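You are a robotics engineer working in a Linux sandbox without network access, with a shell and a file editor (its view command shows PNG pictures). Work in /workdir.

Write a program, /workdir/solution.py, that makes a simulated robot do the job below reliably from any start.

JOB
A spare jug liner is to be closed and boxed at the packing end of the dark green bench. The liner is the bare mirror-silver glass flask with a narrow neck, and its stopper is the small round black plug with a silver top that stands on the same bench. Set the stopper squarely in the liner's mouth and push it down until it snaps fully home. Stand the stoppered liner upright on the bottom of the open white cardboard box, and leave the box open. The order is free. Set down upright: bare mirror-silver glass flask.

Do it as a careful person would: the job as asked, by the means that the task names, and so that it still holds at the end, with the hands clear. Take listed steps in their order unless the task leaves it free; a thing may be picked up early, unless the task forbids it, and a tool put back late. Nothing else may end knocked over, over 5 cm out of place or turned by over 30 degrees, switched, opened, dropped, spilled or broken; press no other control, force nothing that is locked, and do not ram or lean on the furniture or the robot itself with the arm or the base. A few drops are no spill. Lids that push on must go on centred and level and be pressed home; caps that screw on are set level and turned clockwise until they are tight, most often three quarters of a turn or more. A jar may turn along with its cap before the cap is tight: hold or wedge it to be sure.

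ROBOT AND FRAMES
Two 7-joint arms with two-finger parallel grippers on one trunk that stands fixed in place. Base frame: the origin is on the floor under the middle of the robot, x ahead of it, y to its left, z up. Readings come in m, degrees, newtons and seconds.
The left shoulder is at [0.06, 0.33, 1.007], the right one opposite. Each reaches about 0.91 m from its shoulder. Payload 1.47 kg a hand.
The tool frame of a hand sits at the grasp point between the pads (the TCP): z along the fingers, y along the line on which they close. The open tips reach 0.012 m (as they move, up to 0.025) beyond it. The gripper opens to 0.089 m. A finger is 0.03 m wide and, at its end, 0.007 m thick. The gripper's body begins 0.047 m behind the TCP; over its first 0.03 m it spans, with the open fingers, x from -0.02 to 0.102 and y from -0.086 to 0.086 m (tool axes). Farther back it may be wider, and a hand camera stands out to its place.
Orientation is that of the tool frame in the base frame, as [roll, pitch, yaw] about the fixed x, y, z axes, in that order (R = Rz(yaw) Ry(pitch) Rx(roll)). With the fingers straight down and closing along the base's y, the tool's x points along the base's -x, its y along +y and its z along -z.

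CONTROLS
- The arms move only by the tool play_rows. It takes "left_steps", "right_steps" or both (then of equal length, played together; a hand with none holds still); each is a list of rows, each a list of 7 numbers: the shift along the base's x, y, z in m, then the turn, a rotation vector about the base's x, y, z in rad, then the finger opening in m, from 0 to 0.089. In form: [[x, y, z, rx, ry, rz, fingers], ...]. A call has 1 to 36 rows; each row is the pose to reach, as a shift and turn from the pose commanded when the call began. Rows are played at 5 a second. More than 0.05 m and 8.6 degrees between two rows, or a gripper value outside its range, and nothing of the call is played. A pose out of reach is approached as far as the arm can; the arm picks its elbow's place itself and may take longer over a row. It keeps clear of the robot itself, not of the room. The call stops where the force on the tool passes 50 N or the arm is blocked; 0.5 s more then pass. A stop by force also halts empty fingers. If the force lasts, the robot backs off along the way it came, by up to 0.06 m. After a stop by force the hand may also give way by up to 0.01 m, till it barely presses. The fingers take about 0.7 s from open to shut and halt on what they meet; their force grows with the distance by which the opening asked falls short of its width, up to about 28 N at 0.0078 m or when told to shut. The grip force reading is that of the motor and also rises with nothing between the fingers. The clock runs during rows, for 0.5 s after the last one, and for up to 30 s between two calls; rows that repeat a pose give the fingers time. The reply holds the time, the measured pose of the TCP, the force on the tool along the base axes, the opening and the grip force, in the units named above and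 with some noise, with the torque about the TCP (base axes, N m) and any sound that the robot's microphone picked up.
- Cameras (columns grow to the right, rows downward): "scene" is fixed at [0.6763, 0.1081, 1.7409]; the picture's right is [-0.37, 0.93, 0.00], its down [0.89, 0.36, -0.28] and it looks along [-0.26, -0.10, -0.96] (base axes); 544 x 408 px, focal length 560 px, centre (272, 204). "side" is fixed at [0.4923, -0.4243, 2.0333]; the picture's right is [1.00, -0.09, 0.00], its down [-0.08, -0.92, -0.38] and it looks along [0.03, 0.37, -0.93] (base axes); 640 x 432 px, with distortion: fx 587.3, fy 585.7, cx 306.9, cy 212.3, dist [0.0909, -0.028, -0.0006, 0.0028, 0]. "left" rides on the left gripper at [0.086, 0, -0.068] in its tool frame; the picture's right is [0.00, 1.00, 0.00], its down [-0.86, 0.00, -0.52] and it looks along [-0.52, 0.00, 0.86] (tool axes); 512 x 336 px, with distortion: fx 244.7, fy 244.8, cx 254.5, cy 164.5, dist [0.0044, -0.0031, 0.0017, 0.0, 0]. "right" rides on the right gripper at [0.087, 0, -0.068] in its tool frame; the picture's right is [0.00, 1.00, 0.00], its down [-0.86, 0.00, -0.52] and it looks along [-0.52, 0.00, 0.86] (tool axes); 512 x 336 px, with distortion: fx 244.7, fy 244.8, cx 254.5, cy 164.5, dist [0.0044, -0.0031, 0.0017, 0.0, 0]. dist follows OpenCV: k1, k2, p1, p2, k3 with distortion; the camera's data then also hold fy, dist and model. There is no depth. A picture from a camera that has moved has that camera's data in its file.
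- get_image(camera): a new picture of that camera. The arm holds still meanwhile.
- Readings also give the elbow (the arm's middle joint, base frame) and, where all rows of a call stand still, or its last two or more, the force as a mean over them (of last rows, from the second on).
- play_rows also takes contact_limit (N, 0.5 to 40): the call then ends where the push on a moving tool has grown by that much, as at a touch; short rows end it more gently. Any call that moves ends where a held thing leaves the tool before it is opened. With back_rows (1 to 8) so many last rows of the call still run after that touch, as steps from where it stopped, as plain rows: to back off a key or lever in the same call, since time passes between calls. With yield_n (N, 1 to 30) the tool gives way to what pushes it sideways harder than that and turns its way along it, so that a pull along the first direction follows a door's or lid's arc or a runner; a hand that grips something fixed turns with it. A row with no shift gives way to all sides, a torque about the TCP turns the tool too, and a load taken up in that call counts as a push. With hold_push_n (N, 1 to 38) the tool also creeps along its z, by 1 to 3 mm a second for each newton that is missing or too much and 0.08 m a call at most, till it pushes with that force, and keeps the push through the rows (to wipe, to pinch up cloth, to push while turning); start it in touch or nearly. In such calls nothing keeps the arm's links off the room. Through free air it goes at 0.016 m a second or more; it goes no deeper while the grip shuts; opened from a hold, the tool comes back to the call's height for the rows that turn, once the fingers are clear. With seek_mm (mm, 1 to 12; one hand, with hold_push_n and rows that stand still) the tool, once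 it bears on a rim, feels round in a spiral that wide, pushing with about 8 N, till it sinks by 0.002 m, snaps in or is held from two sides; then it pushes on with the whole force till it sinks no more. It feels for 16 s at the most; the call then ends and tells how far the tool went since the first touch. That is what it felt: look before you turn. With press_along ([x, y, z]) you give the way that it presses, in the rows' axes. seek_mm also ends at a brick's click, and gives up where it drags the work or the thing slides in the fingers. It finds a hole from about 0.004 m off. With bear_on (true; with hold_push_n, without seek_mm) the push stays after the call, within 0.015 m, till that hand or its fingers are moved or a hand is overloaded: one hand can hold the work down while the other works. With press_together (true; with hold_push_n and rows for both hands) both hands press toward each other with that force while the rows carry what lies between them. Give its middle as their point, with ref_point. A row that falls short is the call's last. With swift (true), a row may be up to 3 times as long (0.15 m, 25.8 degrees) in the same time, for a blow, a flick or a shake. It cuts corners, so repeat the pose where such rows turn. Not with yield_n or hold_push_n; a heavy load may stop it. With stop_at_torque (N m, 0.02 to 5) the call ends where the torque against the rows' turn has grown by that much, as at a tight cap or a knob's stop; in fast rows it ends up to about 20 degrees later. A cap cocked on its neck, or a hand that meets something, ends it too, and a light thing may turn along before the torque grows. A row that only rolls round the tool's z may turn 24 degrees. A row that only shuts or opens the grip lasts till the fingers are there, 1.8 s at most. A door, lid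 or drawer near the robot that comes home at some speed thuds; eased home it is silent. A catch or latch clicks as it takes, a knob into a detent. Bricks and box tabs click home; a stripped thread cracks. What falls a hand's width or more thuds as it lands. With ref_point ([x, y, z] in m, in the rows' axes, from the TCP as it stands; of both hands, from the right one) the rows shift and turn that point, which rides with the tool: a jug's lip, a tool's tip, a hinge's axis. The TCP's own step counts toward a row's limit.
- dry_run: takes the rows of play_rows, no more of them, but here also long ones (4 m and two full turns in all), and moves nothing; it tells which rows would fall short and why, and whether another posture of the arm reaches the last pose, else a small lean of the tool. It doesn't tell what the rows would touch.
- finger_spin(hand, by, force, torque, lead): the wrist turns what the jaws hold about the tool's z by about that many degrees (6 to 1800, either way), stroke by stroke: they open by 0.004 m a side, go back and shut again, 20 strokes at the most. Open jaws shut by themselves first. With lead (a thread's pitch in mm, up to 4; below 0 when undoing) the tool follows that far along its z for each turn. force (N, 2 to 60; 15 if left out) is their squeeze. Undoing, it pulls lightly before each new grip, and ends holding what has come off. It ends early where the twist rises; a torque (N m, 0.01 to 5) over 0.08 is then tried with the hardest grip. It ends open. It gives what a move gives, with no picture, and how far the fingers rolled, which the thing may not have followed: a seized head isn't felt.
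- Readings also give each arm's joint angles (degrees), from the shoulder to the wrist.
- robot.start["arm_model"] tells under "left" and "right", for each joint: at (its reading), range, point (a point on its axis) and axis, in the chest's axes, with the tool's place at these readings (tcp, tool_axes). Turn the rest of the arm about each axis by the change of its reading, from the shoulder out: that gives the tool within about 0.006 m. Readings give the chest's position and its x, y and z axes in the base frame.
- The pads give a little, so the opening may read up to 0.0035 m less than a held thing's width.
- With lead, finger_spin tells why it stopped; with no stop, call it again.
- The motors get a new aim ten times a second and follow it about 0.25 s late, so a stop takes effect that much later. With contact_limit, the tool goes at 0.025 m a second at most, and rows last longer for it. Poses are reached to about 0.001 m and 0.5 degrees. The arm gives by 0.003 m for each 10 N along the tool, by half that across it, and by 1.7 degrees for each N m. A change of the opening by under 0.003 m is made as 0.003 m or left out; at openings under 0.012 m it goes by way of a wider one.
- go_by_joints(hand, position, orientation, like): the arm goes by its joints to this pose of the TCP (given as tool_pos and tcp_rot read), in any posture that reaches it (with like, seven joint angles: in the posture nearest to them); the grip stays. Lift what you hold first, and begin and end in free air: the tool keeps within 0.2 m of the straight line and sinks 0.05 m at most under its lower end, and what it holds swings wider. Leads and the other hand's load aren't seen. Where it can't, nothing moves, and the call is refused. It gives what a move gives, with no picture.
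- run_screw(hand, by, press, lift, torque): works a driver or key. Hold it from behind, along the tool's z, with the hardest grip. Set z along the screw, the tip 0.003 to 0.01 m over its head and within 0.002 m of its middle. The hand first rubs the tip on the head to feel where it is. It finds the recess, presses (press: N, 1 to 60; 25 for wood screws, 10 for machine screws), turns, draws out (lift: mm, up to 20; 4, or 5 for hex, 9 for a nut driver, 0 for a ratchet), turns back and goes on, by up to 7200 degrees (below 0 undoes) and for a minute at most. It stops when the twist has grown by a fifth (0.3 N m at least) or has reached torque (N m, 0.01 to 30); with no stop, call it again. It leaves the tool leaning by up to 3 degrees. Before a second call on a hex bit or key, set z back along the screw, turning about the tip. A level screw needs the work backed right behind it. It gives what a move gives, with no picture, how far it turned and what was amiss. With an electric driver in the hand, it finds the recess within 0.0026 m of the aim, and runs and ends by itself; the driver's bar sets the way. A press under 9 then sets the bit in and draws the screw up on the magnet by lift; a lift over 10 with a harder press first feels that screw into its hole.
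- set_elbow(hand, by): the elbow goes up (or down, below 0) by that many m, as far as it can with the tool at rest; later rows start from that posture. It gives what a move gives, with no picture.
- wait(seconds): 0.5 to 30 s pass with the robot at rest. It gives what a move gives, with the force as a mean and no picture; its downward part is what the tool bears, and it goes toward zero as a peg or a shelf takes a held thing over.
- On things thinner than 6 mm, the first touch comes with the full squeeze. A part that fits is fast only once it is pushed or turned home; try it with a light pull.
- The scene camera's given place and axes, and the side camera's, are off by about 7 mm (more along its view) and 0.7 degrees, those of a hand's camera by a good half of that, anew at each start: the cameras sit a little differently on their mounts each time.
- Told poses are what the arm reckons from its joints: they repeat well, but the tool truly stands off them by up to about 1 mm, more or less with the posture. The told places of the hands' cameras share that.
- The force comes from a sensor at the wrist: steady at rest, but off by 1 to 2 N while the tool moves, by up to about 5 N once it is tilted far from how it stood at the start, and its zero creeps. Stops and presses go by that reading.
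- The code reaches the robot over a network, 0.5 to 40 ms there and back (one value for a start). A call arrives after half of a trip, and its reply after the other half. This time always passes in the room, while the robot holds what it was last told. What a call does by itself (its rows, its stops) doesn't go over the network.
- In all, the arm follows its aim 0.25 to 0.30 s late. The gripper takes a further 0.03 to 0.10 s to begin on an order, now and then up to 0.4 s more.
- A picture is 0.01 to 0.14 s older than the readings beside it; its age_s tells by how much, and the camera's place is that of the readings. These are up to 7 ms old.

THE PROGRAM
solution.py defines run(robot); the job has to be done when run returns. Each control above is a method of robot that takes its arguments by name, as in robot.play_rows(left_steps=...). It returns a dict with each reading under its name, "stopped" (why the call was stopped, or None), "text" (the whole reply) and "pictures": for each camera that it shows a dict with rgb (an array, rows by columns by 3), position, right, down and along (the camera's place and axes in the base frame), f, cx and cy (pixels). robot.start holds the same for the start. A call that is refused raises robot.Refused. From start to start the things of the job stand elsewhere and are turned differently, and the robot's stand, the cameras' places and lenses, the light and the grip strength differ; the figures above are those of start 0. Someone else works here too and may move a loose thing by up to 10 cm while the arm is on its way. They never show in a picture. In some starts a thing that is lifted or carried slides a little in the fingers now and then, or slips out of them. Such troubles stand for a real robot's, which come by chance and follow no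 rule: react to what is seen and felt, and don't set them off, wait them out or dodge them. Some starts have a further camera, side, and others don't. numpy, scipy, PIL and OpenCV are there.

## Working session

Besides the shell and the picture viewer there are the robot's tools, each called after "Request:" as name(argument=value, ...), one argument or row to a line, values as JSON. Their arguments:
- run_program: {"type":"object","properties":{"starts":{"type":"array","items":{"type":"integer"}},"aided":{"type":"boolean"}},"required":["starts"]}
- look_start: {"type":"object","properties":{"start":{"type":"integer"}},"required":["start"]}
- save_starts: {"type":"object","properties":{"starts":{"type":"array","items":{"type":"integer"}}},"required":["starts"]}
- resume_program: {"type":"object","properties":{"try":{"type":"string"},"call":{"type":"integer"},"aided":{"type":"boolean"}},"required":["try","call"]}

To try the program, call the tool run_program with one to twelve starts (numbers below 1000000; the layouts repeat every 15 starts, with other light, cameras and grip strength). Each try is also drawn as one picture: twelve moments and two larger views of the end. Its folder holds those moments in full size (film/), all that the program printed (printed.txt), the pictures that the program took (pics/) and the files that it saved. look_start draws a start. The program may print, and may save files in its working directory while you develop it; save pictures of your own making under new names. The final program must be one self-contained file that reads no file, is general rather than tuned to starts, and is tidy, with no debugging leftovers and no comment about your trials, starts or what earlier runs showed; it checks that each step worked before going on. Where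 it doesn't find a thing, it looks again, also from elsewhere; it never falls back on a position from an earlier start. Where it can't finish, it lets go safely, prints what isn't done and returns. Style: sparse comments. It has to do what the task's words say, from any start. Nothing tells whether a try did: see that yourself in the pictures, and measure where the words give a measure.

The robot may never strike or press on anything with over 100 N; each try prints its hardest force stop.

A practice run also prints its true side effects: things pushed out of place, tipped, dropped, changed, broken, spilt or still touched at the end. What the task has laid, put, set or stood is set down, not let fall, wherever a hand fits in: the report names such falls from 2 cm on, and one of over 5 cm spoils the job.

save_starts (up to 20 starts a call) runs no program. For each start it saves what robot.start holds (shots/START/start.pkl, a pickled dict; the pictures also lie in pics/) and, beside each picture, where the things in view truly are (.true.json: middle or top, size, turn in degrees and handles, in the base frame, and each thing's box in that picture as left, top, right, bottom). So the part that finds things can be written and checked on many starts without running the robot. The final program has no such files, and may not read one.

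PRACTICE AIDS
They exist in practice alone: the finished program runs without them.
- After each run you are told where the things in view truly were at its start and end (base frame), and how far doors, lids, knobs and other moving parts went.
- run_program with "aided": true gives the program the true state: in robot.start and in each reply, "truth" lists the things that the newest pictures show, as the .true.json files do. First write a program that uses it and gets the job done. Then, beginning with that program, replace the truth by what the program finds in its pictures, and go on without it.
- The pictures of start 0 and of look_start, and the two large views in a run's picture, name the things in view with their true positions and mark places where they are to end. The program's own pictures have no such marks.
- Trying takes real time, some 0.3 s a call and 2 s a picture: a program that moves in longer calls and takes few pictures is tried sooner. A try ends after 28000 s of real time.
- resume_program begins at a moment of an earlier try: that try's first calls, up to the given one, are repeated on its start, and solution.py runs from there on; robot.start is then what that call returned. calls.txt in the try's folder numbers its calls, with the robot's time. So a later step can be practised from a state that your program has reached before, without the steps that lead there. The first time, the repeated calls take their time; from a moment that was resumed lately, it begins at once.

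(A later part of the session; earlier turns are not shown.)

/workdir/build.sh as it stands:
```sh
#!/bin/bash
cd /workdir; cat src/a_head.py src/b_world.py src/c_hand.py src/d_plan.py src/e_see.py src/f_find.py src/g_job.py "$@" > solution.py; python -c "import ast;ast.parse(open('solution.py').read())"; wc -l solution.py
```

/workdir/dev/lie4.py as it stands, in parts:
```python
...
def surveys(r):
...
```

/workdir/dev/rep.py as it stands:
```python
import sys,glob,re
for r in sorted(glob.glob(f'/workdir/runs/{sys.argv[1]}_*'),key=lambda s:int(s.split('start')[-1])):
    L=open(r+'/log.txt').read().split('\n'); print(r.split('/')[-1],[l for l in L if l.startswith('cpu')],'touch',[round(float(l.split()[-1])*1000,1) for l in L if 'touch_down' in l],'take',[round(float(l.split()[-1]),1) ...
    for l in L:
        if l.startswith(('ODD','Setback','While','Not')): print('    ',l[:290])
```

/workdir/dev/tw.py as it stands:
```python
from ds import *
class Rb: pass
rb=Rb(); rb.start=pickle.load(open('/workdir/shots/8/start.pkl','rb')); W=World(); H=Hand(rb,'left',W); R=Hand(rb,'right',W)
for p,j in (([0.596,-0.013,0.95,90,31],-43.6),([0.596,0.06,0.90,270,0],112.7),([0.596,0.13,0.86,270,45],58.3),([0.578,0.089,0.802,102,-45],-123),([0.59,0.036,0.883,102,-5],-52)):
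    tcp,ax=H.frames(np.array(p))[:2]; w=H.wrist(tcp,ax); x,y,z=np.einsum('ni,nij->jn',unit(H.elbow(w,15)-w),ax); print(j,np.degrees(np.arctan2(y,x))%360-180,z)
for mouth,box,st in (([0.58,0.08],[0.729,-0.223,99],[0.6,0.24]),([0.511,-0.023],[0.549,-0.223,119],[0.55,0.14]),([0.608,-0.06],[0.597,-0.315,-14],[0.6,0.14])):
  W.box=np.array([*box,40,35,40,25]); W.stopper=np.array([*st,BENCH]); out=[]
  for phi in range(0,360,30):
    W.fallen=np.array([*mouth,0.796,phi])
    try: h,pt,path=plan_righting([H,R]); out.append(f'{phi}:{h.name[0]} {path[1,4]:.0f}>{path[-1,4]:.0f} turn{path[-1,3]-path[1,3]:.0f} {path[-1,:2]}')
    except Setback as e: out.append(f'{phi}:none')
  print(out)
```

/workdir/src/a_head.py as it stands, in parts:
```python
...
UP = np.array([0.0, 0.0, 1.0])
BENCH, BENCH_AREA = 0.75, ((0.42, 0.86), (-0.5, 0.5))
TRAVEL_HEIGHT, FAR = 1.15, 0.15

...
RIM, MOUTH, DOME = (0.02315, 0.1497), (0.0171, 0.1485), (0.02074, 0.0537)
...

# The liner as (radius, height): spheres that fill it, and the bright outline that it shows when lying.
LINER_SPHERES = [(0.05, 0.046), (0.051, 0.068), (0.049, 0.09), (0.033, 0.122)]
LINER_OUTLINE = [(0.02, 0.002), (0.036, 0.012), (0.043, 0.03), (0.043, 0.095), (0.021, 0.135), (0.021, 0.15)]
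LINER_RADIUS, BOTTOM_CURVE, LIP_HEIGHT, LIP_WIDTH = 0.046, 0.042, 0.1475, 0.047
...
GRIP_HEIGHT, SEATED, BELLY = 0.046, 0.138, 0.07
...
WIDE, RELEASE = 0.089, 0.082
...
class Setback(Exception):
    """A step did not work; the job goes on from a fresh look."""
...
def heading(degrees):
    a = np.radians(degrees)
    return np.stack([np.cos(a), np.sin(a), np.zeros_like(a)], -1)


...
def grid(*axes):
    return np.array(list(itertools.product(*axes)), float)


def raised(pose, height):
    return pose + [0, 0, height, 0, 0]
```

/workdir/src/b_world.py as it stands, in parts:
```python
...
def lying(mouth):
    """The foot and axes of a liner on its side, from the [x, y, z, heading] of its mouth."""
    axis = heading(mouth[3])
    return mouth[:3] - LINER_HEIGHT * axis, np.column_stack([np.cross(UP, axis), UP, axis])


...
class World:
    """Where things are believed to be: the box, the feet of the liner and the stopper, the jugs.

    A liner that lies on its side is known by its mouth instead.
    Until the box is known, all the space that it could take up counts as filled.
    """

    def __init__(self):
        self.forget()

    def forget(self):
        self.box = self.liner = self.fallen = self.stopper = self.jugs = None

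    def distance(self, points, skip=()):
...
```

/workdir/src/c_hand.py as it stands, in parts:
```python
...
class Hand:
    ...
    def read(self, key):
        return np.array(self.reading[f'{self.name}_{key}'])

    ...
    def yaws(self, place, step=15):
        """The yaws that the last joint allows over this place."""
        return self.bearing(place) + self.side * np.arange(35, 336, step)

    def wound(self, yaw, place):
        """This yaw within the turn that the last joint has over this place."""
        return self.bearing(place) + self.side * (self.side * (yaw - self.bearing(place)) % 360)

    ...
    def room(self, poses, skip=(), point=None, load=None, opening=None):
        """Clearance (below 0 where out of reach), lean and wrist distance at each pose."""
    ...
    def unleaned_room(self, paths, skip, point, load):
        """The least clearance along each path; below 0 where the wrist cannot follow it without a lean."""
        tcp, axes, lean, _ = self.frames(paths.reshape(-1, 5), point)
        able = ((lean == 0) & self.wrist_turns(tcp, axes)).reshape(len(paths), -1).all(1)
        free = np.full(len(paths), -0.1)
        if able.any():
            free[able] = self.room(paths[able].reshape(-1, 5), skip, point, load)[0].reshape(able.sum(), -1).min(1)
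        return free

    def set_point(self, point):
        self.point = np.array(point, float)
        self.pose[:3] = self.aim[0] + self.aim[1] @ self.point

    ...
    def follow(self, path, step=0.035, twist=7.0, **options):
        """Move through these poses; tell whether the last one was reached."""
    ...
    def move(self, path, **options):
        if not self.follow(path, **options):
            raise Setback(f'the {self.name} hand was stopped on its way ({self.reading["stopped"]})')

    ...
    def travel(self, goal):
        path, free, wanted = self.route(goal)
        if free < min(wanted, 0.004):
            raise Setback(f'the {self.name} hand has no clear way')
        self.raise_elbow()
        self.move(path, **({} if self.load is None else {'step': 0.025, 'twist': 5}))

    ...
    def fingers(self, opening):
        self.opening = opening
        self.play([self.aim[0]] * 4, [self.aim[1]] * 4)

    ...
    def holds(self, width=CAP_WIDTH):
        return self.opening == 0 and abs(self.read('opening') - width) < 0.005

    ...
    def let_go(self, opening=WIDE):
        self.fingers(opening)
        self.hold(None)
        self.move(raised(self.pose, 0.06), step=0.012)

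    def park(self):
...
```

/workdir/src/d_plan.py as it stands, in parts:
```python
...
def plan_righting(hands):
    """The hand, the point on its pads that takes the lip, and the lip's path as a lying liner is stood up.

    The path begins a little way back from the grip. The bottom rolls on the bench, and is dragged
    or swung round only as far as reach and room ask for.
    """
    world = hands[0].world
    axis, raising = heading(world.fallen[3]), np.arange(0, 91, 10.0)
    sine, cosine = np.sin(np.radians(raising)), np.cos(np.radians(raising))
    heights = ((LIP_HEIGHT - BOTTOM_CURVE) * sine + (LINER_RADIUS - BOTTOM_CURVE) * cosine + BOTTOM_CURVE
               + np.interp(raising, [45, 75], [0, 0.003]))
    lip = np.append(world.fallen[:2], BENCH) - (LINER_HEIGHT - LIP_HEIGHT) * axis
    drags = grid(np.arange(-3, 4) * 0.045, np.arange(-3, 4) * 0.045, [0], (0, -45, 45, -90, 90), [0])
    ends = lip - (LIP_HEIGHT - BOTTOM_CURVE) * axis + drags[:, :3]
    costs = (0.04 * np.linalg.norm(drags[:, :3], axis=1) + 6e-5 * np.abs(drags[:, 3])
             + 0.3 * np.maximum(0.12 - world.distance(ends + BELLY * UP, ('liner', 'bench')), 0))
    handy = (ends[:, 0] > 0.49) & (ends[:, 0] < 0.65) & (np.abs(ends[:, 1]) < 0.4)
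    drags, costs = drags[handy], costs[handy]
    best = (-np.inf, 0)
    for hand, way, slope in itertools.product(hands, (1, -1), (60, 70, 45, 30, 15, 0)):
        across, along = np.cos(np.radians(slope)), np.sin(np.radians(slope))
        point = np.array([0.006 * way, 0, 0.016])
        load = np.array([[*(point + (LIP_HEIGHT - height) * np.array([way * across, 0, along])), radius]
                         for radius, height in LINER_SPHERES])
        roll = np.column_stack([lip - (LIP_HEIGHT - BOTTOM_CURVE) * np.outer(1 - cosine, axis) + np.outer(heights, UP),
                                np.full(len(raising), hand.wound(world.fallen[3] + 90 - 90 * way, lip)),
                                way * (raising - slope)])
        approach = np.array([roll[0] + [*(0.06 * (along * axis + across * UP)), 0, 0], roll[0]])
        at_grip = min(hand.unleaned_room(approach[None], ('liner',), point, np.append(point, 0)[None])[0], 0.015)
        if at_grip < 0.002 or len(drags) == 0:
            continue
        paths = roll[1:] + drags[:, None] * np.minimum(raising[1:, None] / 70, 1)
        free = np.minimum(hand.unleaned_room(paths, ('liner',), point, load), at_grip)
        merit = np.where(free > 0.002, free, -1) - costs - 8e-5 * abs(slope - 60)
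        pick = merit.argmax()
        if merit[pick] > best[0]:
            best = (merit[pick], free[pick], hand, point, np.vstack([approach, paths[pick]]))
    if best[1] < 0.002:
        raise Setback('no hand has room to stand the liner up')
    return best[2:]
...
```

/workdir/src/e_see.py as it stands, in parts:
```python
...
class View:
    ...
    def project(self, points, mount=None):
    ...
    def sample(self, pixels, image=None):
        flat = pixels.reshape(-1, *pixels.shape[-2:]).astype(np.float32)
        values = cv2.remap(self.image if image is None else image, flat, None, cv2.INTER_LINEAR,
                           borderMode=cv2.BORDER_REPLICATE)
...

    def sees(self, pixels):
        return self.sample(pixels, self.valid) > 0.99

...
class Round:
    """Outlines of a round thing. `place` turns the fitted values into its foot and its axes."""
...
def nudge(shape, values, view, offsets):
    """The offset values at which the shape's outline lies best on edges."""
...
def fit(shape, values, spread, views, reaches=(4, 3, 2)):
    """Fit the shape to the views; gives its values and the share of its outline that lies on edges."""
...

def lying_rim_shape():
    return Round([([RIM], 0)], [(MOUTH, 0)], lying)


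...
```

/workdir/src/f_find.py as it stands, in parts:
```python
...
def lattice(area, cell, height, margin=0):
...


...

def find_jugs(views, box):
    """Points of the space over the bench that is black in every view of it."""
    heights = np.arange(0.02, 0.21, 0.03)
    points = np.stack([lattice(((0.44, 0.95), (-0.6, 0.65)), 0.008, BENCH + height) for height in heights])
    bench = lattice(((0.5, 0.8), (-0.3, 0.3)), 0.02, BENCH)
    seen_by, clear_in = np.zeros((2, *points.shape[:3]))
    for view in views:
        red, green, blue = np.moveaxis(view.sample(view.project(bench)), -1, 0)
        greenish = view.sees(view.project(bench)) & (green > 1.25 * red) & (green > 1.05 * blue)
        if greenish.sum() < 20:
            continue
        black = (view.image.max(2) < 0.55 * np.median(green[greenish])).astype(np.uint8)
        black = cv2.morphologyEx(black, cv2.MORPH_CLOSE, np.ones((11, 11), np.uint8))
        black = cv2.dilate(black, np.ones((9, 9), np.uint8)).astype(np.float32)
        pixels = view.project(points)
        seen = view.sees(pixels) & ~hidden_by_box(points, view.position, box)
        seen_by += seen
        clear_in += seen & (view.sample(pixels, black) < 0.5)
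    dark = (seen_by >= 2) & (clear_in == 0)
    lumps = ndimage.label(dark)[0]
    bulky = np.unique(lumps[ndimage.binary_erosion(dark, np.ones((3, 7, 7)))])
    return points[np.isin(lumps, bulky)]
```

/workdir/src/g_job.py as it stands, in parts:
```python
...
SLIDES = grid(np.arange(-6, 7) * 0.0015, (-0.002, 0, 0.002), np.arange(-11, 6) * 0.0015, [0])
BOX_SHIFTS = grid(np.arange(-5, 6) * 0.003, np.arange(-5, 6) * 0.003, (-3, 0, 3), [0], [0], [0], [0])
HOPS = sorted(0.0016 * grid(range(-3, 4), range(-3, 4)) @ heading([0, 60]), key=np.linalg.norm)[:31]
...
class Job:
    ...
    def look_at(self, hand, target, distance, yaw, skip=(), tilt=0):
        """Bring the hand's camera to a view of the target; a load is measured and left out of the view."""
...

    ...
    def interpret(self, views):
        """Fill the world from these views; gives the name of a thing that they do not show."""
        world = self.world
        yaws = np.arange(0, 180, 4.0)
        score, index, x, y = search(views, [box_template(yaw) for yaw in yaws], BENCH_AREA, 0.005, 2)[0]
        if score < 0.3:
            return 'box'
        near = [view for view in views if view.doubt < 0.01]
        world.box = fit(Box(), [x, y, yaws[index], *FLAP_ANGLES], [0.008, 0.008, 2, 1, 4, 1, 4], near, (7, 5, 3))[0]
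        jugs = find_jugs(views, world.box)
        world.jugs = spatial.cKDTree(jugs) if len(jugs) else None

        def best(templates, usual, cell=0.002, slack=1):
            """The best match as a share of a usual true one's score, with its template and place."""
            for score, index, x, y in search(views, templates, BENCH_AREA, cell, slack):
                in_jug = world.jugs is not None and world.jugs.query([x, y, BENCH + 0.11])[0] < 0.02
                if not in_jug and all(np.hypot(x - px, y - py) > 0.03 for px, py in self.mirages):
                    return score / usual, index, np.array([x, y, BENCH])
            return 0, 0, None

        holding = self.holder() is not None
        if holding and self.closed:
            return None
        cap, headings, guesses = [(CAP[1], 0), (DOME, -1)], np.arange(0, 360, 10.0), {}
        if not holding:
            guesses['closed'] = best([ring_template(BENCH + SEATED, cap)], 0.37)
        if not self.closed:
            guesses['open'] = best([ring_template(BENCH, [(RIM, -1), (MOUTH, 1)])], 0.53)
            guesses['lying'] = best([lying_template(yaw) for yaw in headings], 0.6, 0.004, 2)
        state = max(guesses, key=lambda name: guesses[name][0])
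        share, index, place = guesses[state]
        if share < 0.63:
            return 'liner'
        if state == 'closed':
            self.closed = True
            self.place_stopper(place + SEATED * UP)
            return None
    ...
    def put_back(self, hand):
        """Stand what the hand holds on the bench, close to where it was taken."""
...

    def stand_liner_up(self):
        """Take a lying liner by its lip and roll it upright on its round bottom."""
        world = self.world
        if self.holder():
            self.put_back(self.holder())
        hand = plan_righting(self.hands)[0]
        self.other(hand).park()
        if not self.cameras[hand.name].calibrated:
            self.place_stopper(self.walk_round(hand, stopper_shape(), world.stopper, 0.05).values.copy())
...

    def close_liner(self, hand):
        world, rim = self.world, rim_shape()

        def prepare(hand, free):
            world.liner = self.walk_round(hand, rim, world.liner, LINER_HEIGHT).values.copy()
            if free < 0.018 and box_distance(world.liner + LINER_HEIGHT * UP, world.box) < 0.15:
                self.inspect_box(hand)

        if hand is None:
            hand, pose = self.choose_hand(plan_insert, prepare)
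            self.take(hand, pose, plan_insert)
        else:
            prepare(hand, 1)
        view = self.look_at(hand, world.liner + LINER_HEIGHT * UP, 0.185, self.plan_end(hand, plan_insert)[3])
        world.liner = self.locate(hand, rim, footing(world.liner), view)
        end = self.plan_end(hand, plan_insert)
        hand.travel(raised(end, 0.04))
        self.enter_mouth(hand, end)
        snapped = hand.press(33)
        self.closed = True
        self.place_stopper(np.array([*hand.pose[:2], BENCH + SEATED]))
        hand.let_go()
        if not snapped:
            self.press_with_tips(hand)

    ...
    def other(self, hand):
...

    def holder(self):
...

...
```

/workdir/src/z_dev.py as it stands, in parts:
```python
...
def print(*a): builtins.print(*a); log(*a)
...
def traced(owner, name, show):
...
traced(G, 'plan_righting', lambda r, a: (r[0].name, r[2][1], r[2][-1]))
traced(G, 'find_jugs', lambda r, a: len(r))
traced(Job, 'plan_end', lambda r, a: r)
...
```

```bash
cd /workdir; python - <<'E'
def sub(f,a,b,n=1):
    s=open(f'src/{f}.py').read(); assert s.count(a)>=1,(f,a); open(f'src/{f}.py','w').write(s.replace(a,b) if n==0 else s.replace(a,b,n))
sub('a_head','''# The liner as (radius, height): spheres that fill it, and the bright outline that it shows when lying.
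''','''# The liner as (radius, height): its profile, spheres that fill it, and its bright part when it lies.
NECK = [RIM, (0.0235, 0.146), (0.021, 0.134)]
BODY = [(0.021, 0.001), (0.034, 0.011), (0.041, 0.02), (0.0445, 0.029), (0.046, 0.038), (0.0467, 0.048),
        (0.0467, 0.058), (0.0465, 0.069), (0.046, 0.08), (0.045, 0.091), (0.0428, 0.1), (0.0395, 0.109),
        (0.034, 0.118), (0.022, 0.133)]
''')
sub('a_head','TRAVEL_HEIGHT, FAR','FREE_STRIP = (0.045, 0.15)\nTRAVEL_HEIGHT, FAR')
sub('e_see','''def lying_rim_shape():
    return Round([([RIM], 0)], [(MOUTH, 0)], lying)''','''def lying_shape():
    return Round([(NECK, 0), (BODY, 0)], [], lying)''')
sub('b_world','self.box = self.liner = self.fallen = self.stopper = self.jugs = None','self.edge = self.box = self.liner = self.fallen = self.stopper = self.jugs = None')
sub('b_world','''"""Where things are believed to be: the box, the feet of the liner and the stopper, the jugs.
''','''"""Where things are believed to be: the bench's edge, the box, the feet of liner and stopper, the jugs.
''')
sub('f_find','''def find_jugs(views, box):''','''def green_part(view, points):
    """How green these points look; 0 where they are out of view or of another colour."""
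    pixels = view.project(points)
    red, green, blue = np.moveaxis(view.sample(pixels), -1, 0)
    return green * (view.sees(pixels) & (green > 1.25 * red) & (green > 1.05 * blue))


def find_edge(views):
    """The x at which the green of the bench begins."""
    points = lattice(((0.36, 0.64), (-0.3, 0.3)), 0.004, BENCH)
    green = np.any([green_part(view, points) > 0 for view in views], 0).mean(1)
    return points[(green > 0.5 * green.max()).argmax(), 0, 0]


def find_jugs(views, box):''')
sub('f_find','''        red, green, blue = np.moveaxis(view.sample(view.project(bench)), -1, 0)
        greenish = view.sees(view.project(bench)) & (green > 1.25 * red) & (green > 1.05 * blue)
        if greenish.sum() < 20:
            continue
        black = (view.image.max(2) < 0.55 * np.median(green[greenish])).astype(np.uint8)''','''        green = green_part(view, bench)
        if np.count_nonzero(green) < 20:
            continue
        black = (view.image.max(2) < 0.55 * np.median(green[green > 0])).astype(np.uint8)''')
sub('d_plan','''    ends = lip - (LIP_HEIGHT - BOTTOM_CURVE) * axis + drags[:, :3]
    costs = (0.04 * np.linalg.norm(drags[:, :3], axis=1) + 6e-5 * np.abs(drags[:, 3])
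             + 0.3 * np.maximum(0.12 - world.distance(ends + BELLY * UP, ('liner', 'bench')), 0))
    handy = (ends[:, 0] > 0.49) & (ends[:, 0] < 0.65) & (np.abs(ends[:, 1]) < 0.4)
    drags, costs = drags[handy], costs[handy]
''','''    drags = drags[:, None] * np.minimum(raising / 70, 1)[:, None]
    lips = lip - arm * np.outer(1 - cosine, axis) + np.outer(heights, UP)
    bottoms = lips + drags[..., :3] - arm * cosine[:, None] * heading(world.fallen[3] + drags[..., 3])
    depth = bottoms[..., 0] - world.edge
    astray = np.maximum(FREE_STRIP[0] - depth, depth - FREE_STRIP[1])
    handy = (astray[:, -1] < 0) & (astray.max(1) < np.maximum(astray[:, 0], 0) + 0.005)
    drags, ends = drags[handy], bottoms[handy, -1]
    costs = (0.04 * np.linalg.norm(drags[:, -1, :3], axis=1) + 6e-5 * np.abs(drags[:, -1, 3])
             + 0.3 * np.maximum(0.12 - world.distance(ends - BELLY * UP, ('liner', 'bench')), 0))
''')
sub('d_plan','''    axis, raising = heading(world.fallen[3]), np.arange(0, 91, 10.0)
    sine, cosine = np.sin(np.radians(raising)), np.cos(np.radians(raising))
    heights = ((LIP_HEIGHT - BOTTOM_CURVE) * sine + (LINER_RADIUS - BOTTOM_CURVE) * cosine + BOTTOM_CURVE
               + np.interp(raising, [45, 75], [0, 0.003]))
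''','''    axis, arm, raising = heading(world.fallen[3]), LIP_HEIGHT - BOTTOM_CURVE, np.arange(0, 91, 10.0)
    sine, cosine = np.sin(np.radians(raising)), np.cos(np.radians(raising))
    heights = (arm * sine + (LINER_RADIUS - BOTTOM_CURVE) * cosine + BOTTOM_CURVE
               + np.interp(raising, [45, 75], [0, 0.003]))
''')
sub('d_plan','np.arange(-3, 4) * 0.045, np.arange(-3, 4) * 0.045','np.arange(-5, 6) * 0.025, np.arange(-3, 4) * 0.04')
sub('d_plan','''        roll = np.column_stack([lip - (LIP_HEIGHT - BOTTOM_CURVE) * np.outer(1 - cosine, axis) + np.outer(heights, UP),
                                np.full(len(raising), hand.wound(world.fallen[3] + 90 - 90 * way, lip)),
                                way * (raising - slope)])
''','''        yaw = hand.wound(world.fallen[3] + 90 - 90 * way, lip)
        roll = np.column_stack([lips, np.full(len(lips), yaw), way * (raising - slope)])
''')
sub('d_plan','paths = roll[1:] + drags[:, None] * np.minimum(raising[1:, None] / 70, 1)','paths = (roll + drags)[:, 1:]')
sub('c_hand','self.room(paths[able].reshape(-1, 5), skip, point, load)[0].reshape(able.sum(), -1).min(1)','self.room(paths[able].reshape(-1, 5), skip, point, load, RELEASE)[0].reshape(able.sum(), -1).min(1)')
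s=open('src/g_job.py').read()
a=s.index('    def stand_liner_up'); b=s.index('    def close_liner')
s=s[:a]+'''    def locate_fallen(self, hand):
        world, shape = self.world, lying_shape()
        middle = world.fallen[:3] - 0.04 * heading(world.fallen[3])
        for yaw in hand.yaws(middle)[[2, 8, 14]]:
            view = self.look_at(hand, middle, 0.24, yaw)
            start = nudge(shape, world.fallen, view, SWINGS)
            mouth, support = fit(shape, start, [0.01, 0.01, 0.001, 6], [view], (6, 4, 3, 2))
            if support > 0.38:
                return mouth
        self.mirages.append(world.fallen[:2])
        raise Setback('the liner does not lie where it seemed to')

    def stand_liner_up(self):
        """Take a lying liner by its lip and roll it upright on its round bottom."""
        world = self.world
        if self.holder():
            self.put_back(self.holder())
        world.fallen = self.locate_fallen(plan_righting(self.hands)[0])
        hand, point, path = plan_righting(self.hands)
        self.other(hand).park()
        hand.set_point(point)
        hand.travel(path[0])
        hand.fingers(RELEASE)
        hand.move(path[1], step=0.008, contact_limit=4)
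        hand.fingers(0)
        if not hand.holds(LIP_WIDTH):
            raise Setback("the fingers did not close on the liner's lip")
        hand.move(path[2:], step=0.01, twist=3)
        hand.follow(raised(path[-1], -0.008), step=0.002, contact_limit=3)
        world.fallen, world.liner = None, np.array([*path[-1, :2], BENCH])
        hand.fingers(LIP_WIDTH + 0.008)
        hand.let_go(RELEASE)
        hand.fingers(WIDE)

'''+s[b:]
s=s.replace('''BOX_SHIFTS =''','''SWINGS = grid(np.arange(-7, 8) * 0.002, np.arange(-7, 8) * 0.002, [0], np.arange(-9, 10, 3))
BOX_SHIFTS =''')
s=s.replace("def best(templates, usual, cell=0.002, slack=1):","def best(templates, usual, cell=0.002, slack=1, barred=()):").replace("for px, py in self.mirages)","for px, py in barred)").replace("0.6, 0.004, 2)","0.6, 0.004, 2, self.mirages)")
s=s.replace("        jugs = find_jugs(views, world.box)\n","        world.edge, jugs = find_edge(views), find_jugs(views, world.box)\n")
open('src/g_job.py','w').write(s)
sub('z_dev',"traced(G, 'find_jugs'","traced(G, 'find_edge', lambda r, a: r)\ntraced(G, 'find_jugs'")
E
cd dev; sed -i 's/W.box=np.array(\[\*box,40,35,40,25\]);/W.edge=st[0]-0.09; W.box=np.array([*box,40,35,40,25]);/' tw.py; time python tw.py | tail -n 3; python - <<'E'
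from lie4 import *
for r in sorted(glob.glob('/workdir/runs/015_*')):
    S=surveys(r.split('/')[-1])[0]; print(r[-7:],round(find_edge(S),3),round(find_edge([v for v in S if v.doubt<0.01]),3),S[-1].e['truth']['jug stopper']['centre'][0],end=' | ')
E
```

```text
['0:l 15>-75 turn0 [0.57 0.08]', '30:l -30>60 turn0 [0.56 0.03]', '60:l -45>45 turn0 [ 0.58 -0.01]', '90:l -45>45 turn-45 [ 0.6  -0.03]', '120:l -45>45 turn-45 [0.58 0.03]', '150:r -70>20 turn0 [0.6  0.03]', '180:l -60>30 turn45 [0.64 0.08]', '210:l -60>30 turn0 [0.6  0.05]', '240:l -70>20 turn-45 [0.61 0.05]', '270:none', '300:l 15>-75 turn0 [0.65 0.05]', '330:r -15>75 turn0 [0.56 0.09]']
['0:l -15>75 turn0 [0.53 0.02]', '30:l -45>45 turn0 [0.52 0.  ]', '60:l -45>45 turn-45 [0.51 0.  ]', '90:none', '120:none', '150:r -70>20 turn45 [0.56 0.  ]', '180:r -60>30 turn-45 [0.59 0.02]', '210:l -60>30 turn0 [ 0.51 -0.01]', '240:l 0>90 turn0 [ 0.52 -0.05]', '270:none', '300:none', '330:l -0>-90 turn45 [ 0.52 -0.01]']
['0:l 0>90 turn0 [ 0.57 -0.06]', '30:l 0>90 turn0 [ 0.56 -0.07]', '60:l -60>30 turn0 [ 0.58 -0.03]', '90:l -60>30 turn-45 [ 0.61 -0.05]', '120:r -60>30 turn0 [ 0.64 -0.07]', '150:r -70>20 turn0 [ 0.63 -0.11]', '180:r -60>30 turn-45 [ 0.64 -0.1 ]', '210:l -70>20 turn0 [ 0.58 -0.05]', '240:l -15>75 turn0 [ 0.61 -0.05]', '270:l 0>90 turn0 [ 0.61 -0.03]', '300:r 0>90 turn0 [ 0.58 -0.05]', '330:r 0>90 turn0 [ 0.56 -0.05]']
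_start0 0.5 0.504 0.6 | start20 0.46 0.46 0.55 | start21 0.456 0.46 0.55 | start22 0.504 0.504 0.6 | start23 0.484 0.508 0.6 | start24 0.504 0.508 0.6 | start25 0.488 0.508 0.6 | start26 0.504 0.504 0.6 | start27 0.508 0.508 0.6 | start28 0.448 0.46 0.55 | start29 0.5 0.504 0.6 | _start7 0.504 0.508 0.6 | 
real	0m9.330s
user	0m9.205s
sys	0m0.325s
```

```bash
cd /workdir; sed -i 's/find_edge(views), find_jugs/find_edge(near), find_jugs/' src/g_job.py; ./build.sh src/z_dev.py
```

```text
1472 solution.py
```

Request:
run_program(
  starts=[3,23,25,20],
  aided=true,
)

```text
start 3: the program ran to its end; ended at 166 s after 92 calls; force stops 0; side effects: none; picture: runs/026_start3/film.png
truly, at the start (base frame, m): bare glass liner middle [0.576, 0.051, 0.825], turned -152.0 degrees; gift box top [0.596, -0.22, 0.753], turned -74.0 degrees; jug box front flap middle [0.505, -0.246, 0.998], turned to 35.0 degrees (shut -90.0, open 35.0); jug box left flap middle [0.564, -0.108, 0.993], turned to 40.0 degrees (shut -90.0, open 40.0); jug box back flap middle [0.681, -0.196, 1.002], turned to 25.0 degrees (shut -90.0, open 35.0); jug stopper middle [0.6, 0.19, 0.777], turned -90.0 degrees; jug box right flap middle [0.628, -0.332, 0.993], turned to 40.0 degrees (shut -90.0, open 40.0); jug box middle [0.596, -0.22, 0.859], turned -74.0 degrees; silicone seal ring middle [0.748, 0.331, 0.922], turned -127.0 degrees; vacuum jug middle [0.743, 0.316, 0.852], turned 70.0 degrees; silicone seal ring middle [0.699, 0.478, 0.923], turned 50.0 degrees; vacuum jug's liner middle [0.748, 0.331, 0.844], turned -127.0 degrees; vacuum jug middle [0.708, 0.465, 0.852], turned 125.0 degrees
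truly, at the end (base frame, m): bare glass liner middle [0.596, -0.221, 0.828], turned -117.0 degrees; gift box top [0.596, -0.22, 0.753], turned -74.0 degrees; jug box front flap middle [0.506, -0.246, 0.998], turned to 35.0 degrees (shut -90.0, open 35.0); jug box right flap middle [0.628, -0.332, 0.993], turned to 40.0 degrees (shut -90.0, open 40.0); jug box left flap middle [0.564, -0.108, 0.993], turned to 40.0 degrees (shut -90.0, open 40.0); jug stopper middle [0.596, -0.221, 0.919], turned -37.0 degrees; jug box back flap middle [0.681, -0.196, 1.002], turned to 25.0 degrees (shut -90.0, open 35.0); jug box middle [0.596, -0.22, 0.859], turned -74.0 degrees
truly, parts that move: jug box front flap turns from -90 (shut) to 35 (open) degrees: 35 at the start, 35 to 35 on the way, 35 at the end; jug box left flap turns from -90 (shut) to 40 (open) degrees: 40 at the start, 40 to 40 on the way, 40 at the end; jug box back flap turns from -90 (shut) to 35 (open) degrees: 25 at the start, 25 to 25 on the way, 25 at the end; jug box right flap turns from -90 (shut) to 40 (open) degrees: 40 at the start, 40 to 40 on the way, 40 at the end
Done: the stoppered liner stands upright in the open box.

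start 23: the program ran to its end; ended at 174 s after 94 calls; force stops 0; side effects: none; picture: runs/026_start23/film.png
truly, at the start (base frame, m): bare glass liner middle [0.583, 0.077, 0.825], turned 167.0 degrees; gift box top [0.729, -0.223, 0.753], turned 99.0 degrees; jug box back flap middle [0.641, -0.237, 1.002], turned to 25.0 degrees (shut -90.0, open 35.0); jug box right flap middle [0.711, -0.108, 0.993], turned to 40.0 degrees (shut -90.0, open 40.0); jug stopper middle [0.6, 0.24, 0.777], turned -90.0 degrees; jug box left flap middle [0.747, -0.338, 0.993], turned to 40.0 degrees (shut -90.0, open 40.0)
truly, at the end (base frame, m): bare glass liner middle [0.728, -0.219, 0.828], turned 33.0 degrees; jug box back flap middle [0.641, -0.237, 1.002], turned to 25.0 degrees (shut -90.0, open 35.0); jug box left flap middle [0.747, -0.338, 0.993], turned to 40.0 degrees (shut -90.0, open 40.0)
truly, parts that move: jug box back flap turns from -90 (shut) to 35 (open) degrees: 25 at the start, 25 to 25 on the way, 25 at the end; jug box right flap turns from -90 (shut) to 40 (open) degrees: 40 at the start, 40 to 40 on the way, 40 at the end; jug box left flap turns from -90 (shut) to 40 (open) degrees: 40 at the start, 40 to 40 on the way, 40 at the end; jug box front flap turns from -90 (shut) to 35 (open) degrees: 35 at the start, 35 to 35 on the way, 35 at the end
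Done: the stoppered liner stands upright in the open box.

start 25: the program ran to its end; ended at 163 s after 90 calls; force stops 0; side effects: none; picture: runs/026_start25/film.png
truly, at the start (base frame, m): bare glass liner middle [0.592, 0.069, 0.825], turned -108.0 degrees; gift box top [0.702, -0.226, 0.753], turned -22.0 degrees; jug box left flap middle [0.594, -0.183, 0.993], turned to 40.0 degrees (shut -90.0, open 40.0); jug box front flap middle [0.667, -0.314, 0.998], turned to 35.0 degrees (shut -90.0, open 35.0); jug box back flap middle [0.735, -0.144, 1.002], turned to 25.0 degrees (shut -90.0, open 35.0); jug box middle [0.702, -0.226, 0.859], turned -22.0 degrees; jug box right flap middle [0.811, -0.269, 0.993], turned to 40.0 degrees (shut -90.0, open 40.0); jug stopper middle [0.6, 0.24, 0.777], turned -90.0 degrees
truly, at the end (base frame, m): bare glass liner middle [0.702, -0.23, 0.828], turned -106.0 degrees; gift box top [0.702, -0.226, 0.753], turned -22.0 degrees; jug box left flap middle [0.594, -0.183, 0.993], turned to 40.0 degrees (shut -90.0, open 40.0); jug box front flap middle [0.667, -0.314, 0.998], turned to 35.0 degrees (shut -90.0, open 35.0); jug stopper middle [0.702, -0.23, 0.919], turned -90.0 degrees
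truly, parts that move: jug box left flap turns from -90 (shut) to 40 (open) degrees: 40 at the start, 40 to 40 on the way, 40 at the end; jug box front flap turns from -90 (shut) to 35 (open) degrees: 35 at the start, 35 to 35 on the way, 35 at the end; jug box back flap turns from -90 (shut) to 35 (open) degrees: 25 at the start, 25 to 25 on the way, 25 at the end; jug box right flap turns from -90 (shut) to 40 (open) degrees: 40 at the start, 40 to 40 on the way, 40 at the end
Done: the stoppered liner stands upright in the open box.

start 20: the program ran to its end; ended at 249 s after 123 calls; force stops 0; side effects: none; picture: runs/026_start20/film.png
truly, at the start (base frame, m): bare glass liner middle [0.511, -0.023, 0.825], turned -88.0 degrees; gift box top [0.549, -0.223, 0.753], turned -61.0 degrees; jug box left flap middle [0.493, -0.121, 0.993], turned to 40.0 degrees (shut -90.0, open 40.0); jug box front flap middle [0.466, -0.268, 0.998], turned to 35.0 degrees (shut -90.0, open 35.0); jug box back flap middle [0.627, -0.18, 1.002], turned to 25.0 degrees (shut -90.0, open 35.0); jug box right flap middle [0.605, -0.325, 0.993], turned to 40.0 degrees (shut -90.0, open 40.0); jug box middle [0.549, -0.223, 0.859], turned -61.0 degrees; jug stopper middle [0.55, 0.14, 0.777], turned -90.0 degrees; silicone seal ring middle [0.698, 0.281, 0.922], turned -127.0 degrees; vacuum jug middle [0.693, 0.266, 0.852], turned 70.0 degrees
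truly, at the end (base frame, m): bare glass liner middle [0.549, -0.221, 0.828], turned -124.0 degrees; jug box front flap middle [0.466, -0.268, 0.998], turned to 35.0 degrees (shut -90.0, open 35.0); jug box left flap middle [0.493, -0.121, 0.993], turned to 40.0 degrees (shut -90.0, open 40.0); jug box right flap middle [0.605, -0.326, 0.993], turned to 40.0 degrees (shut -90.0, open 40.0); jug stopper middle [0.549, -0.221, 0.919], turned 116.0 degrees; jug box back flap middle [0.627, -0.181, 1.002], turned to 25.0 degrees (shut -90.0, open 35.0); jug box middle [0.549, -0.223, 0.859], turned -61.0 degrees; silicone seal ring middle [0.649, 0.428, 0.923], turned 50.0 degrees; silicone seal ring middle [0.698, 0.281, 0.922], turned -127.0 degrees; vacuum jug middle [0.658, 0.415, 0.852], turned 125.0 degrees
truly, parts that move: jug box left flap turns from -90 (shut) to 40 (open) degrees: 40 at the start, 40 to 40 on the way, 40 at the end; jug box front flap turns from -90 (shut) to 35 (open) degrees: 35 at the start, 35 to 35 on the way, 35 at the end; jug box back flap turns from -90 (shut) to 35 (open) degrees: 25 at the start, 25 to 25 on the way, 25 at the end; jug box right flap turns from -90 (shut) to 40 (open) degrees: 40 at the start, 40 to 40 on the way, 40 at the end
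Setback: a thing is not where it was seen before.
Done: the stoppered liner stands upright in the open box.
```

```bash
cd /workdir; python dev/rep.py 026 | cut -c1-240; cut -c1-200 runs/026_start20/log.txt | head -70
```

```text
026_start3 ['cpu 15.153688075'] touch [11.2, 12.6] take [0.4, 2.9] press ['True'] free ['l27', 'l27', 'l29', 'r18', 'r15', 'r15'] minsup 0.31 [0.62, 0.75, 0.79]
     ODD 40 67.2 jug stopper [0.588, 0.063, 0.986] [0.576, 0.052, 0.95] tilt 0 yaw -79.0 -72.0 L [0.5869, 0.0625, 1.0041] [0.5752, 0.0513, 0.9738] R [0.3305, -0.3299, 1.1495] [0.3305, -0.3298, 1.1495] [-0.001 -0.     0.018] [-0.001 -0.     
026_start20 ['cpu 21.558840341'] touch [11.9, 13.4] take [0.7, 2.4] press ['True'] free ['r25', 'r28', 'r24', 'r24', 'r16', 'r16', 'r16'] minsup 0.19 [0.57, 0.69, 0.78, 0.65]
     ODD 21 40.0 bare glass liner [0.511, -0.023, 0.825] [0.521, -0.028, 0.826] tilt 5 yaw -88.0 -88.0 L [0.3299, 0.3301, 1.1499] [0.3299, 0.3301, 1.1499] R [0.3583, -0.1671, 1.1497] [0.4898, 0.0159, 0.9721] [ 0.27  -0.291  0.324] [ 0.272 -
     ODD 23 41.8 bare glass liner [0.524, -0.03, 0.826] [0.518, -0.034, 0.796] tilt 90 yaw -88.0 -110.0 L [0.3299, 0.3301, 1.1499] [0.3299, 0.3301, 1.1499] R [0.4898, 0.0159, 0.9721] [0.4899, 0.0167, 0.9719] [ 0.017 -0.008  0.156] [0.011 0.
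     Setback: a thing is not where it was seen before.
     ODD 48 96.7 bare glass liner [0.518, -0.034, 0.796] [0.521, -0.041, 0.796] tilt 90 yaw -110.0 -107.0 L [0.4346, -0.0137, 0.8031] [0.4346, -0.0135, 0.8034] R [0.3301, -0.3298, 1.1501] [0.3301, -0.3298, 1.1501] [0.213 0.277 0.355] [0.205
     ODD 78 159.5 jug stopper [0.55, 0.14, 0.793] [0.528, -0.003, 1.017] tilt 8 yaw -90.0 -177.0 L [0.3302, 0.3296, 1.1499] [0.3302, 0.3296, 1.1499] R [0.5493, 0.14, 0.8113] [0.5258, -0.0063, 1.0475] [0.003 0.    0.018] [0.004 0.    0.03 ]
026_start23 ['cpu 14.001172137'] touch [11.3, 12.8] take [0.7, 2.8] press ['True'] free ['l30', 'l26', 'l30', 'r19', 'r19', 'r19'] minsup 0.64 [0.77, 0.71, 0.67]
026_start25 ['cpu 15.188221704'] touch [11.0, 13.1] take [0.6, 2.9] press ['True'] free ['l30', 'l30', 'l30', 'r16', 'r15', 'r15'] minsup 0.56 [0.5, 0.73, 0.75]
[8] plan_view [ 0.5629  0.2271  1.1551 34.1048  0.    ]
[10] plan_view [ 0.4584  0.0637  1.1551 12.6713  0.    ]
[13] plan_view [ 0.4756 -0.0002  1.1551 -6.8763  0.    ]
[16] plan_view [  0.5155  -0.189    1.1551 -29.2894   0.    ]
[19] search [[0.542, 30.0, 0.55, -0.225], [0.362, 22.0, 0.52, 0.05], [0.35, 22.0, 0.51, 0.24]]
[19] fit ('Box', array([  0.5503,  -0.226 , 118.6332,  40.5781,  34.3232,  40.1152,  28.4529]), 0.57)
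[19] find_edge 0.45999999999999996
[19] find_jugs 6786
[19] search [[0.254, 0.0, 0.704, 0.286], [0.228, 0.0, 0.65, 0.432], [0.22, 0.0, 0.5, -0.02]]
[19] search [[0.614, 0.0, 0.512, -0.024], [0.219, 0.0, 0.728, 0.3], [0.166, 0.0, 0.452, 0.386]]
[19] search [[0.35, 15.0, 0.436, 0.02], [0.348, 9.0, 0.66, 0.172], [0.338, 18.0, 0.436, -0.024]]
[19] search [[0.453, 0.0, 0.552, 0.14], [0.18, 0.0, 0.502, -0.022], [0.162, 0.0, 0.542, -0.032]]
[19] plan_transfer ('right', array([  0.552 ,   0.14  ,   0.796 , -36.3101,  18.    ]), np.float64(0.0248))
[19] plan_view [   0.4896    0.0162    0.9719 -240.9023  -15.    ]
ODD 21 40.0 bare glass liner [0.511, -0.023, 0.825] [0.521, -0.028, 0.826] tilt 5 yaw -88.0 -88.0 L [0.3299, 0.3301, 1.1499] [0.3299, 0.3301, 1.1499] R [0.3583, -0.1671, 1.1497] [0.4898, 0.0159, 0.972
[22] fit ('Round', array([ 0.515, -0.021,  0.749]), 0.83)
[22] locate (array([ 0.5151, -0.0212,  0.75  ]), array([ 0.    ,  0.0001, -0.001 , -0.    , -0.    , -0.    ]))
[22] plan_view [   0.5284    0.001     0.9988 -120.8398    0.    ]
ODD 23 41.8 bare glass liner [0.524, -0.03, 0.826] [0.518, -0.034, 0.796] tilt 90 yaw -88.0 -110.0 L [0.3299, 0.3301, 1.1499] [0.3299, 0.3301, 1.1499] R [0.4898, 0.0159, 0.9721] [0.4899, 0.0167, 0.971
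[25] fit ('Round', array([ 0.5261, -0.0248,  0.7498]), 0.19)
Setback: a thing is not where it was seen before.
[31] plan_view [ 0.5629  0.2271  1.1551 34.1048  0.    ]
[33] plan_view [ 0.4584  0.0637  1.1551 12.6713  0.    ]
[36] plan_view [ 0.4756 -0.0002  1.1551 -6.8763  0.    ]
[38] plan_view [  0.5155  -0.189    1.1551 -29.2894   0.    ]
[41] search [[0.548, 30.0, 0.55, -0.23], [0.363, 8.0, 0.755, 0.42], [0.363, 22.0, 0.52, 0.04]]
[41] fit ('Box', array([  0.55  ,  -0.2267, 118.6784,  40.4   ,  34.5193,  40.1031,  24.9151]), 0.69)
[41] find_edge 0.45999999999999996
[41] find_jugs 6892
[41] search [[0.253, 0.0, 0.706, 0.28], [0.217, 0.0, 0.65, 0.432], [0.13, 0.0, 0.658, 0.35]]
[41] search [[0.217, 0.0, 0.73, 0.298], [0.165, 0.0, 0.444, 0.226], [0.164, 0.0, 0.446, 0.47]]
[41] search [[0.513, 16.0, 0.448, -0.004], [0.405, 18.0, 0.444, -0.044], [0.395, 35.0, 0.588, -0.048]]
[41] search [[0.46, 0.0, 0.55, 0.14], [0.14, 0.0, 0.522, -0.026], [0.136, 0.0, 0.632, 0.404]]
[41] plan_righting ('right', array([   0.4513,   -0.0052,    0.796 , -200.    ,  -60.    ]), array([   0.5504,   -0.0013,    0.9005, -200.    ,   30.    ]))
[41] plan_view [  0.448    0.0125   0.927  -38.7268   0.    ]
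[43] fit ('Round', array([  0.4458,  -0.0174,   0.7954, 160.4131]), 0.61)
[43] plan_righting ('left', array([  0.4491,  -0.0186,   0.796 , 160.4131, -45.    ]), array([  0.5235,  -0.014 ,   0.9005, 205.4131,  45.    ]))
ODD 48 96.7 bare glass liner [0.518, -0.034, 0.796] [0.521, -0.041, 0.796] tilt 90 yaw -110.0 -107.0 L [0.4346, -0.0137, 0.8031] [0.4346, -0.0135, 0.8034] R [0.3301, -0.3298, 1.1501] [0.3301, -0.3298,
   call 51 106.4 play_rows None stopped in row 3 (left hand): the force on the tool changed by as much as was asked; the commanded pose now li
[55] plan_transfer ('right', array([  0.55  ,   0.14  ,   0.796 , -36.1935,  18.    ]), np.float64(0.0276))
[57] plan_view [   0.4977    0.032     0.9895 -240.714     0.    ]
[60] fit ('Round', array([ 0.5266, -0.0035,  0.7508]), 0.88)
[60] locate (array([ 0.5265, -0.0035,  0.7501]), array([ 0.    , -0.0002, -0.0007,  0.0002, -0.0001, -0.    ]))
[60] plan_view [   0.5463    0.0131    0.9989 -140.012     0.    ]
[63] fit ('Round', array([ 0.5216, -0.0064,  0.7499]), 0.87)
[63] locate (array([ 0.5254, -0.0068,  0.7501]), array([ 0.0024, -0.002 , -0.0016,  0.0014,  0.0015,  0.0003]))
[63] plan_view [  0.5287  -0.0096   0.9855 -40.2168  15.    ]
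[65] fit ('Round', array([ 0.5258, -0.0082,  0.75  ]), 0.9)
[65] locate (array([ 0.5255, -0.0073,  0.7502]), array([ 0.0026, -0.0025, -0.0025,  0.    ,  0.0022, -0.0006]))
[65] plan_transfer ('right', array([  0.55  ,   0.14  ,   0.796 , -36.1935,  10.    ]), np.float64(0.0239))
[65] plan_view [  0.5755   0.1246   0.8711 -31.1935   0.    ]
[67] fit ('Round', array([0.5491, 0.14  , 0.7501]), 0.74)
[67] locate (array([0.5491, 0.14  , 0.75  ]), array([ 0.0026, -0.0024, -0.0026,  0.0002,  0.002 , -0.0008]))
[67] plan_transfer ('right', array([  0.5491,   0.14  ,   0.796 , -36.1393,  10.    ]), np.float64(0.0239))
[70] fit ('Round', array([0.5492, 0.1399, 0.7502]), 0.71)
[70] locate (array([0.5491, 0.1399, 0.7501]), array([ 0.0026, -0.0025, -0.0025,  0.0001,  0.0021, -0.0009]))
[74] fit ('Round', array([-0.0006, -0.0001, -0.0001,  9.7248]), 0.79)
[76] take 0.67
[76] plan_end [   0.5255   -0.0073    0.8882 -120.2717    9.7232]
[76] plan_view [   0.53      0.0004    1.002  -120.2717    0.    ]
ODD 78 159.5 jug stopper [0.55, 0.14, 0.793] [0.528, -0.003, 1.017] tilt 8 yaw -90.0 -177.0 L [0.3302, 0.3296, 1.1499] [0.3302, 0.3296, 1.1499] R [0.5493, 0.14, 0.8113] [0.5258, -0.0063, 1.0475] [0.00
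[79] fit ('Round', array([-0.0008, -0.0005, -0.0117,  9.7231]), 0.66)
[79] fit ('Round', array([-0.0039, -0.0004, -0.0147, -5.2496]), 0.26)
[79] fit ('Round', array([-0.004 , -0.0003, -0.0142, -0.9766]), 0.34)
[79] fit ('Round', array([-0.0014, -0.0006, -0.012 ,  7.2798]), 0.85)
[79] fit ('Round', array([-0.0014, -0.0006, -0.012 ,  7.3505]), 0.84)
[79] fit ('Round', array([-0.0014, -0.0006, -0.0119,  7.4363]), 0.85)
[79] fit ('Round', array([-0.0014, -0.0006, -0.0119,  7.5158]), 0.85)
[79] fit ('Round', array([ 0.0009, -0.0003, -0.0115, 10.9474]), 0.49)
[79] fit ('Round', array([ 0.0037, -0.0005, -0.0126, 13.5903]), 0.49)
```

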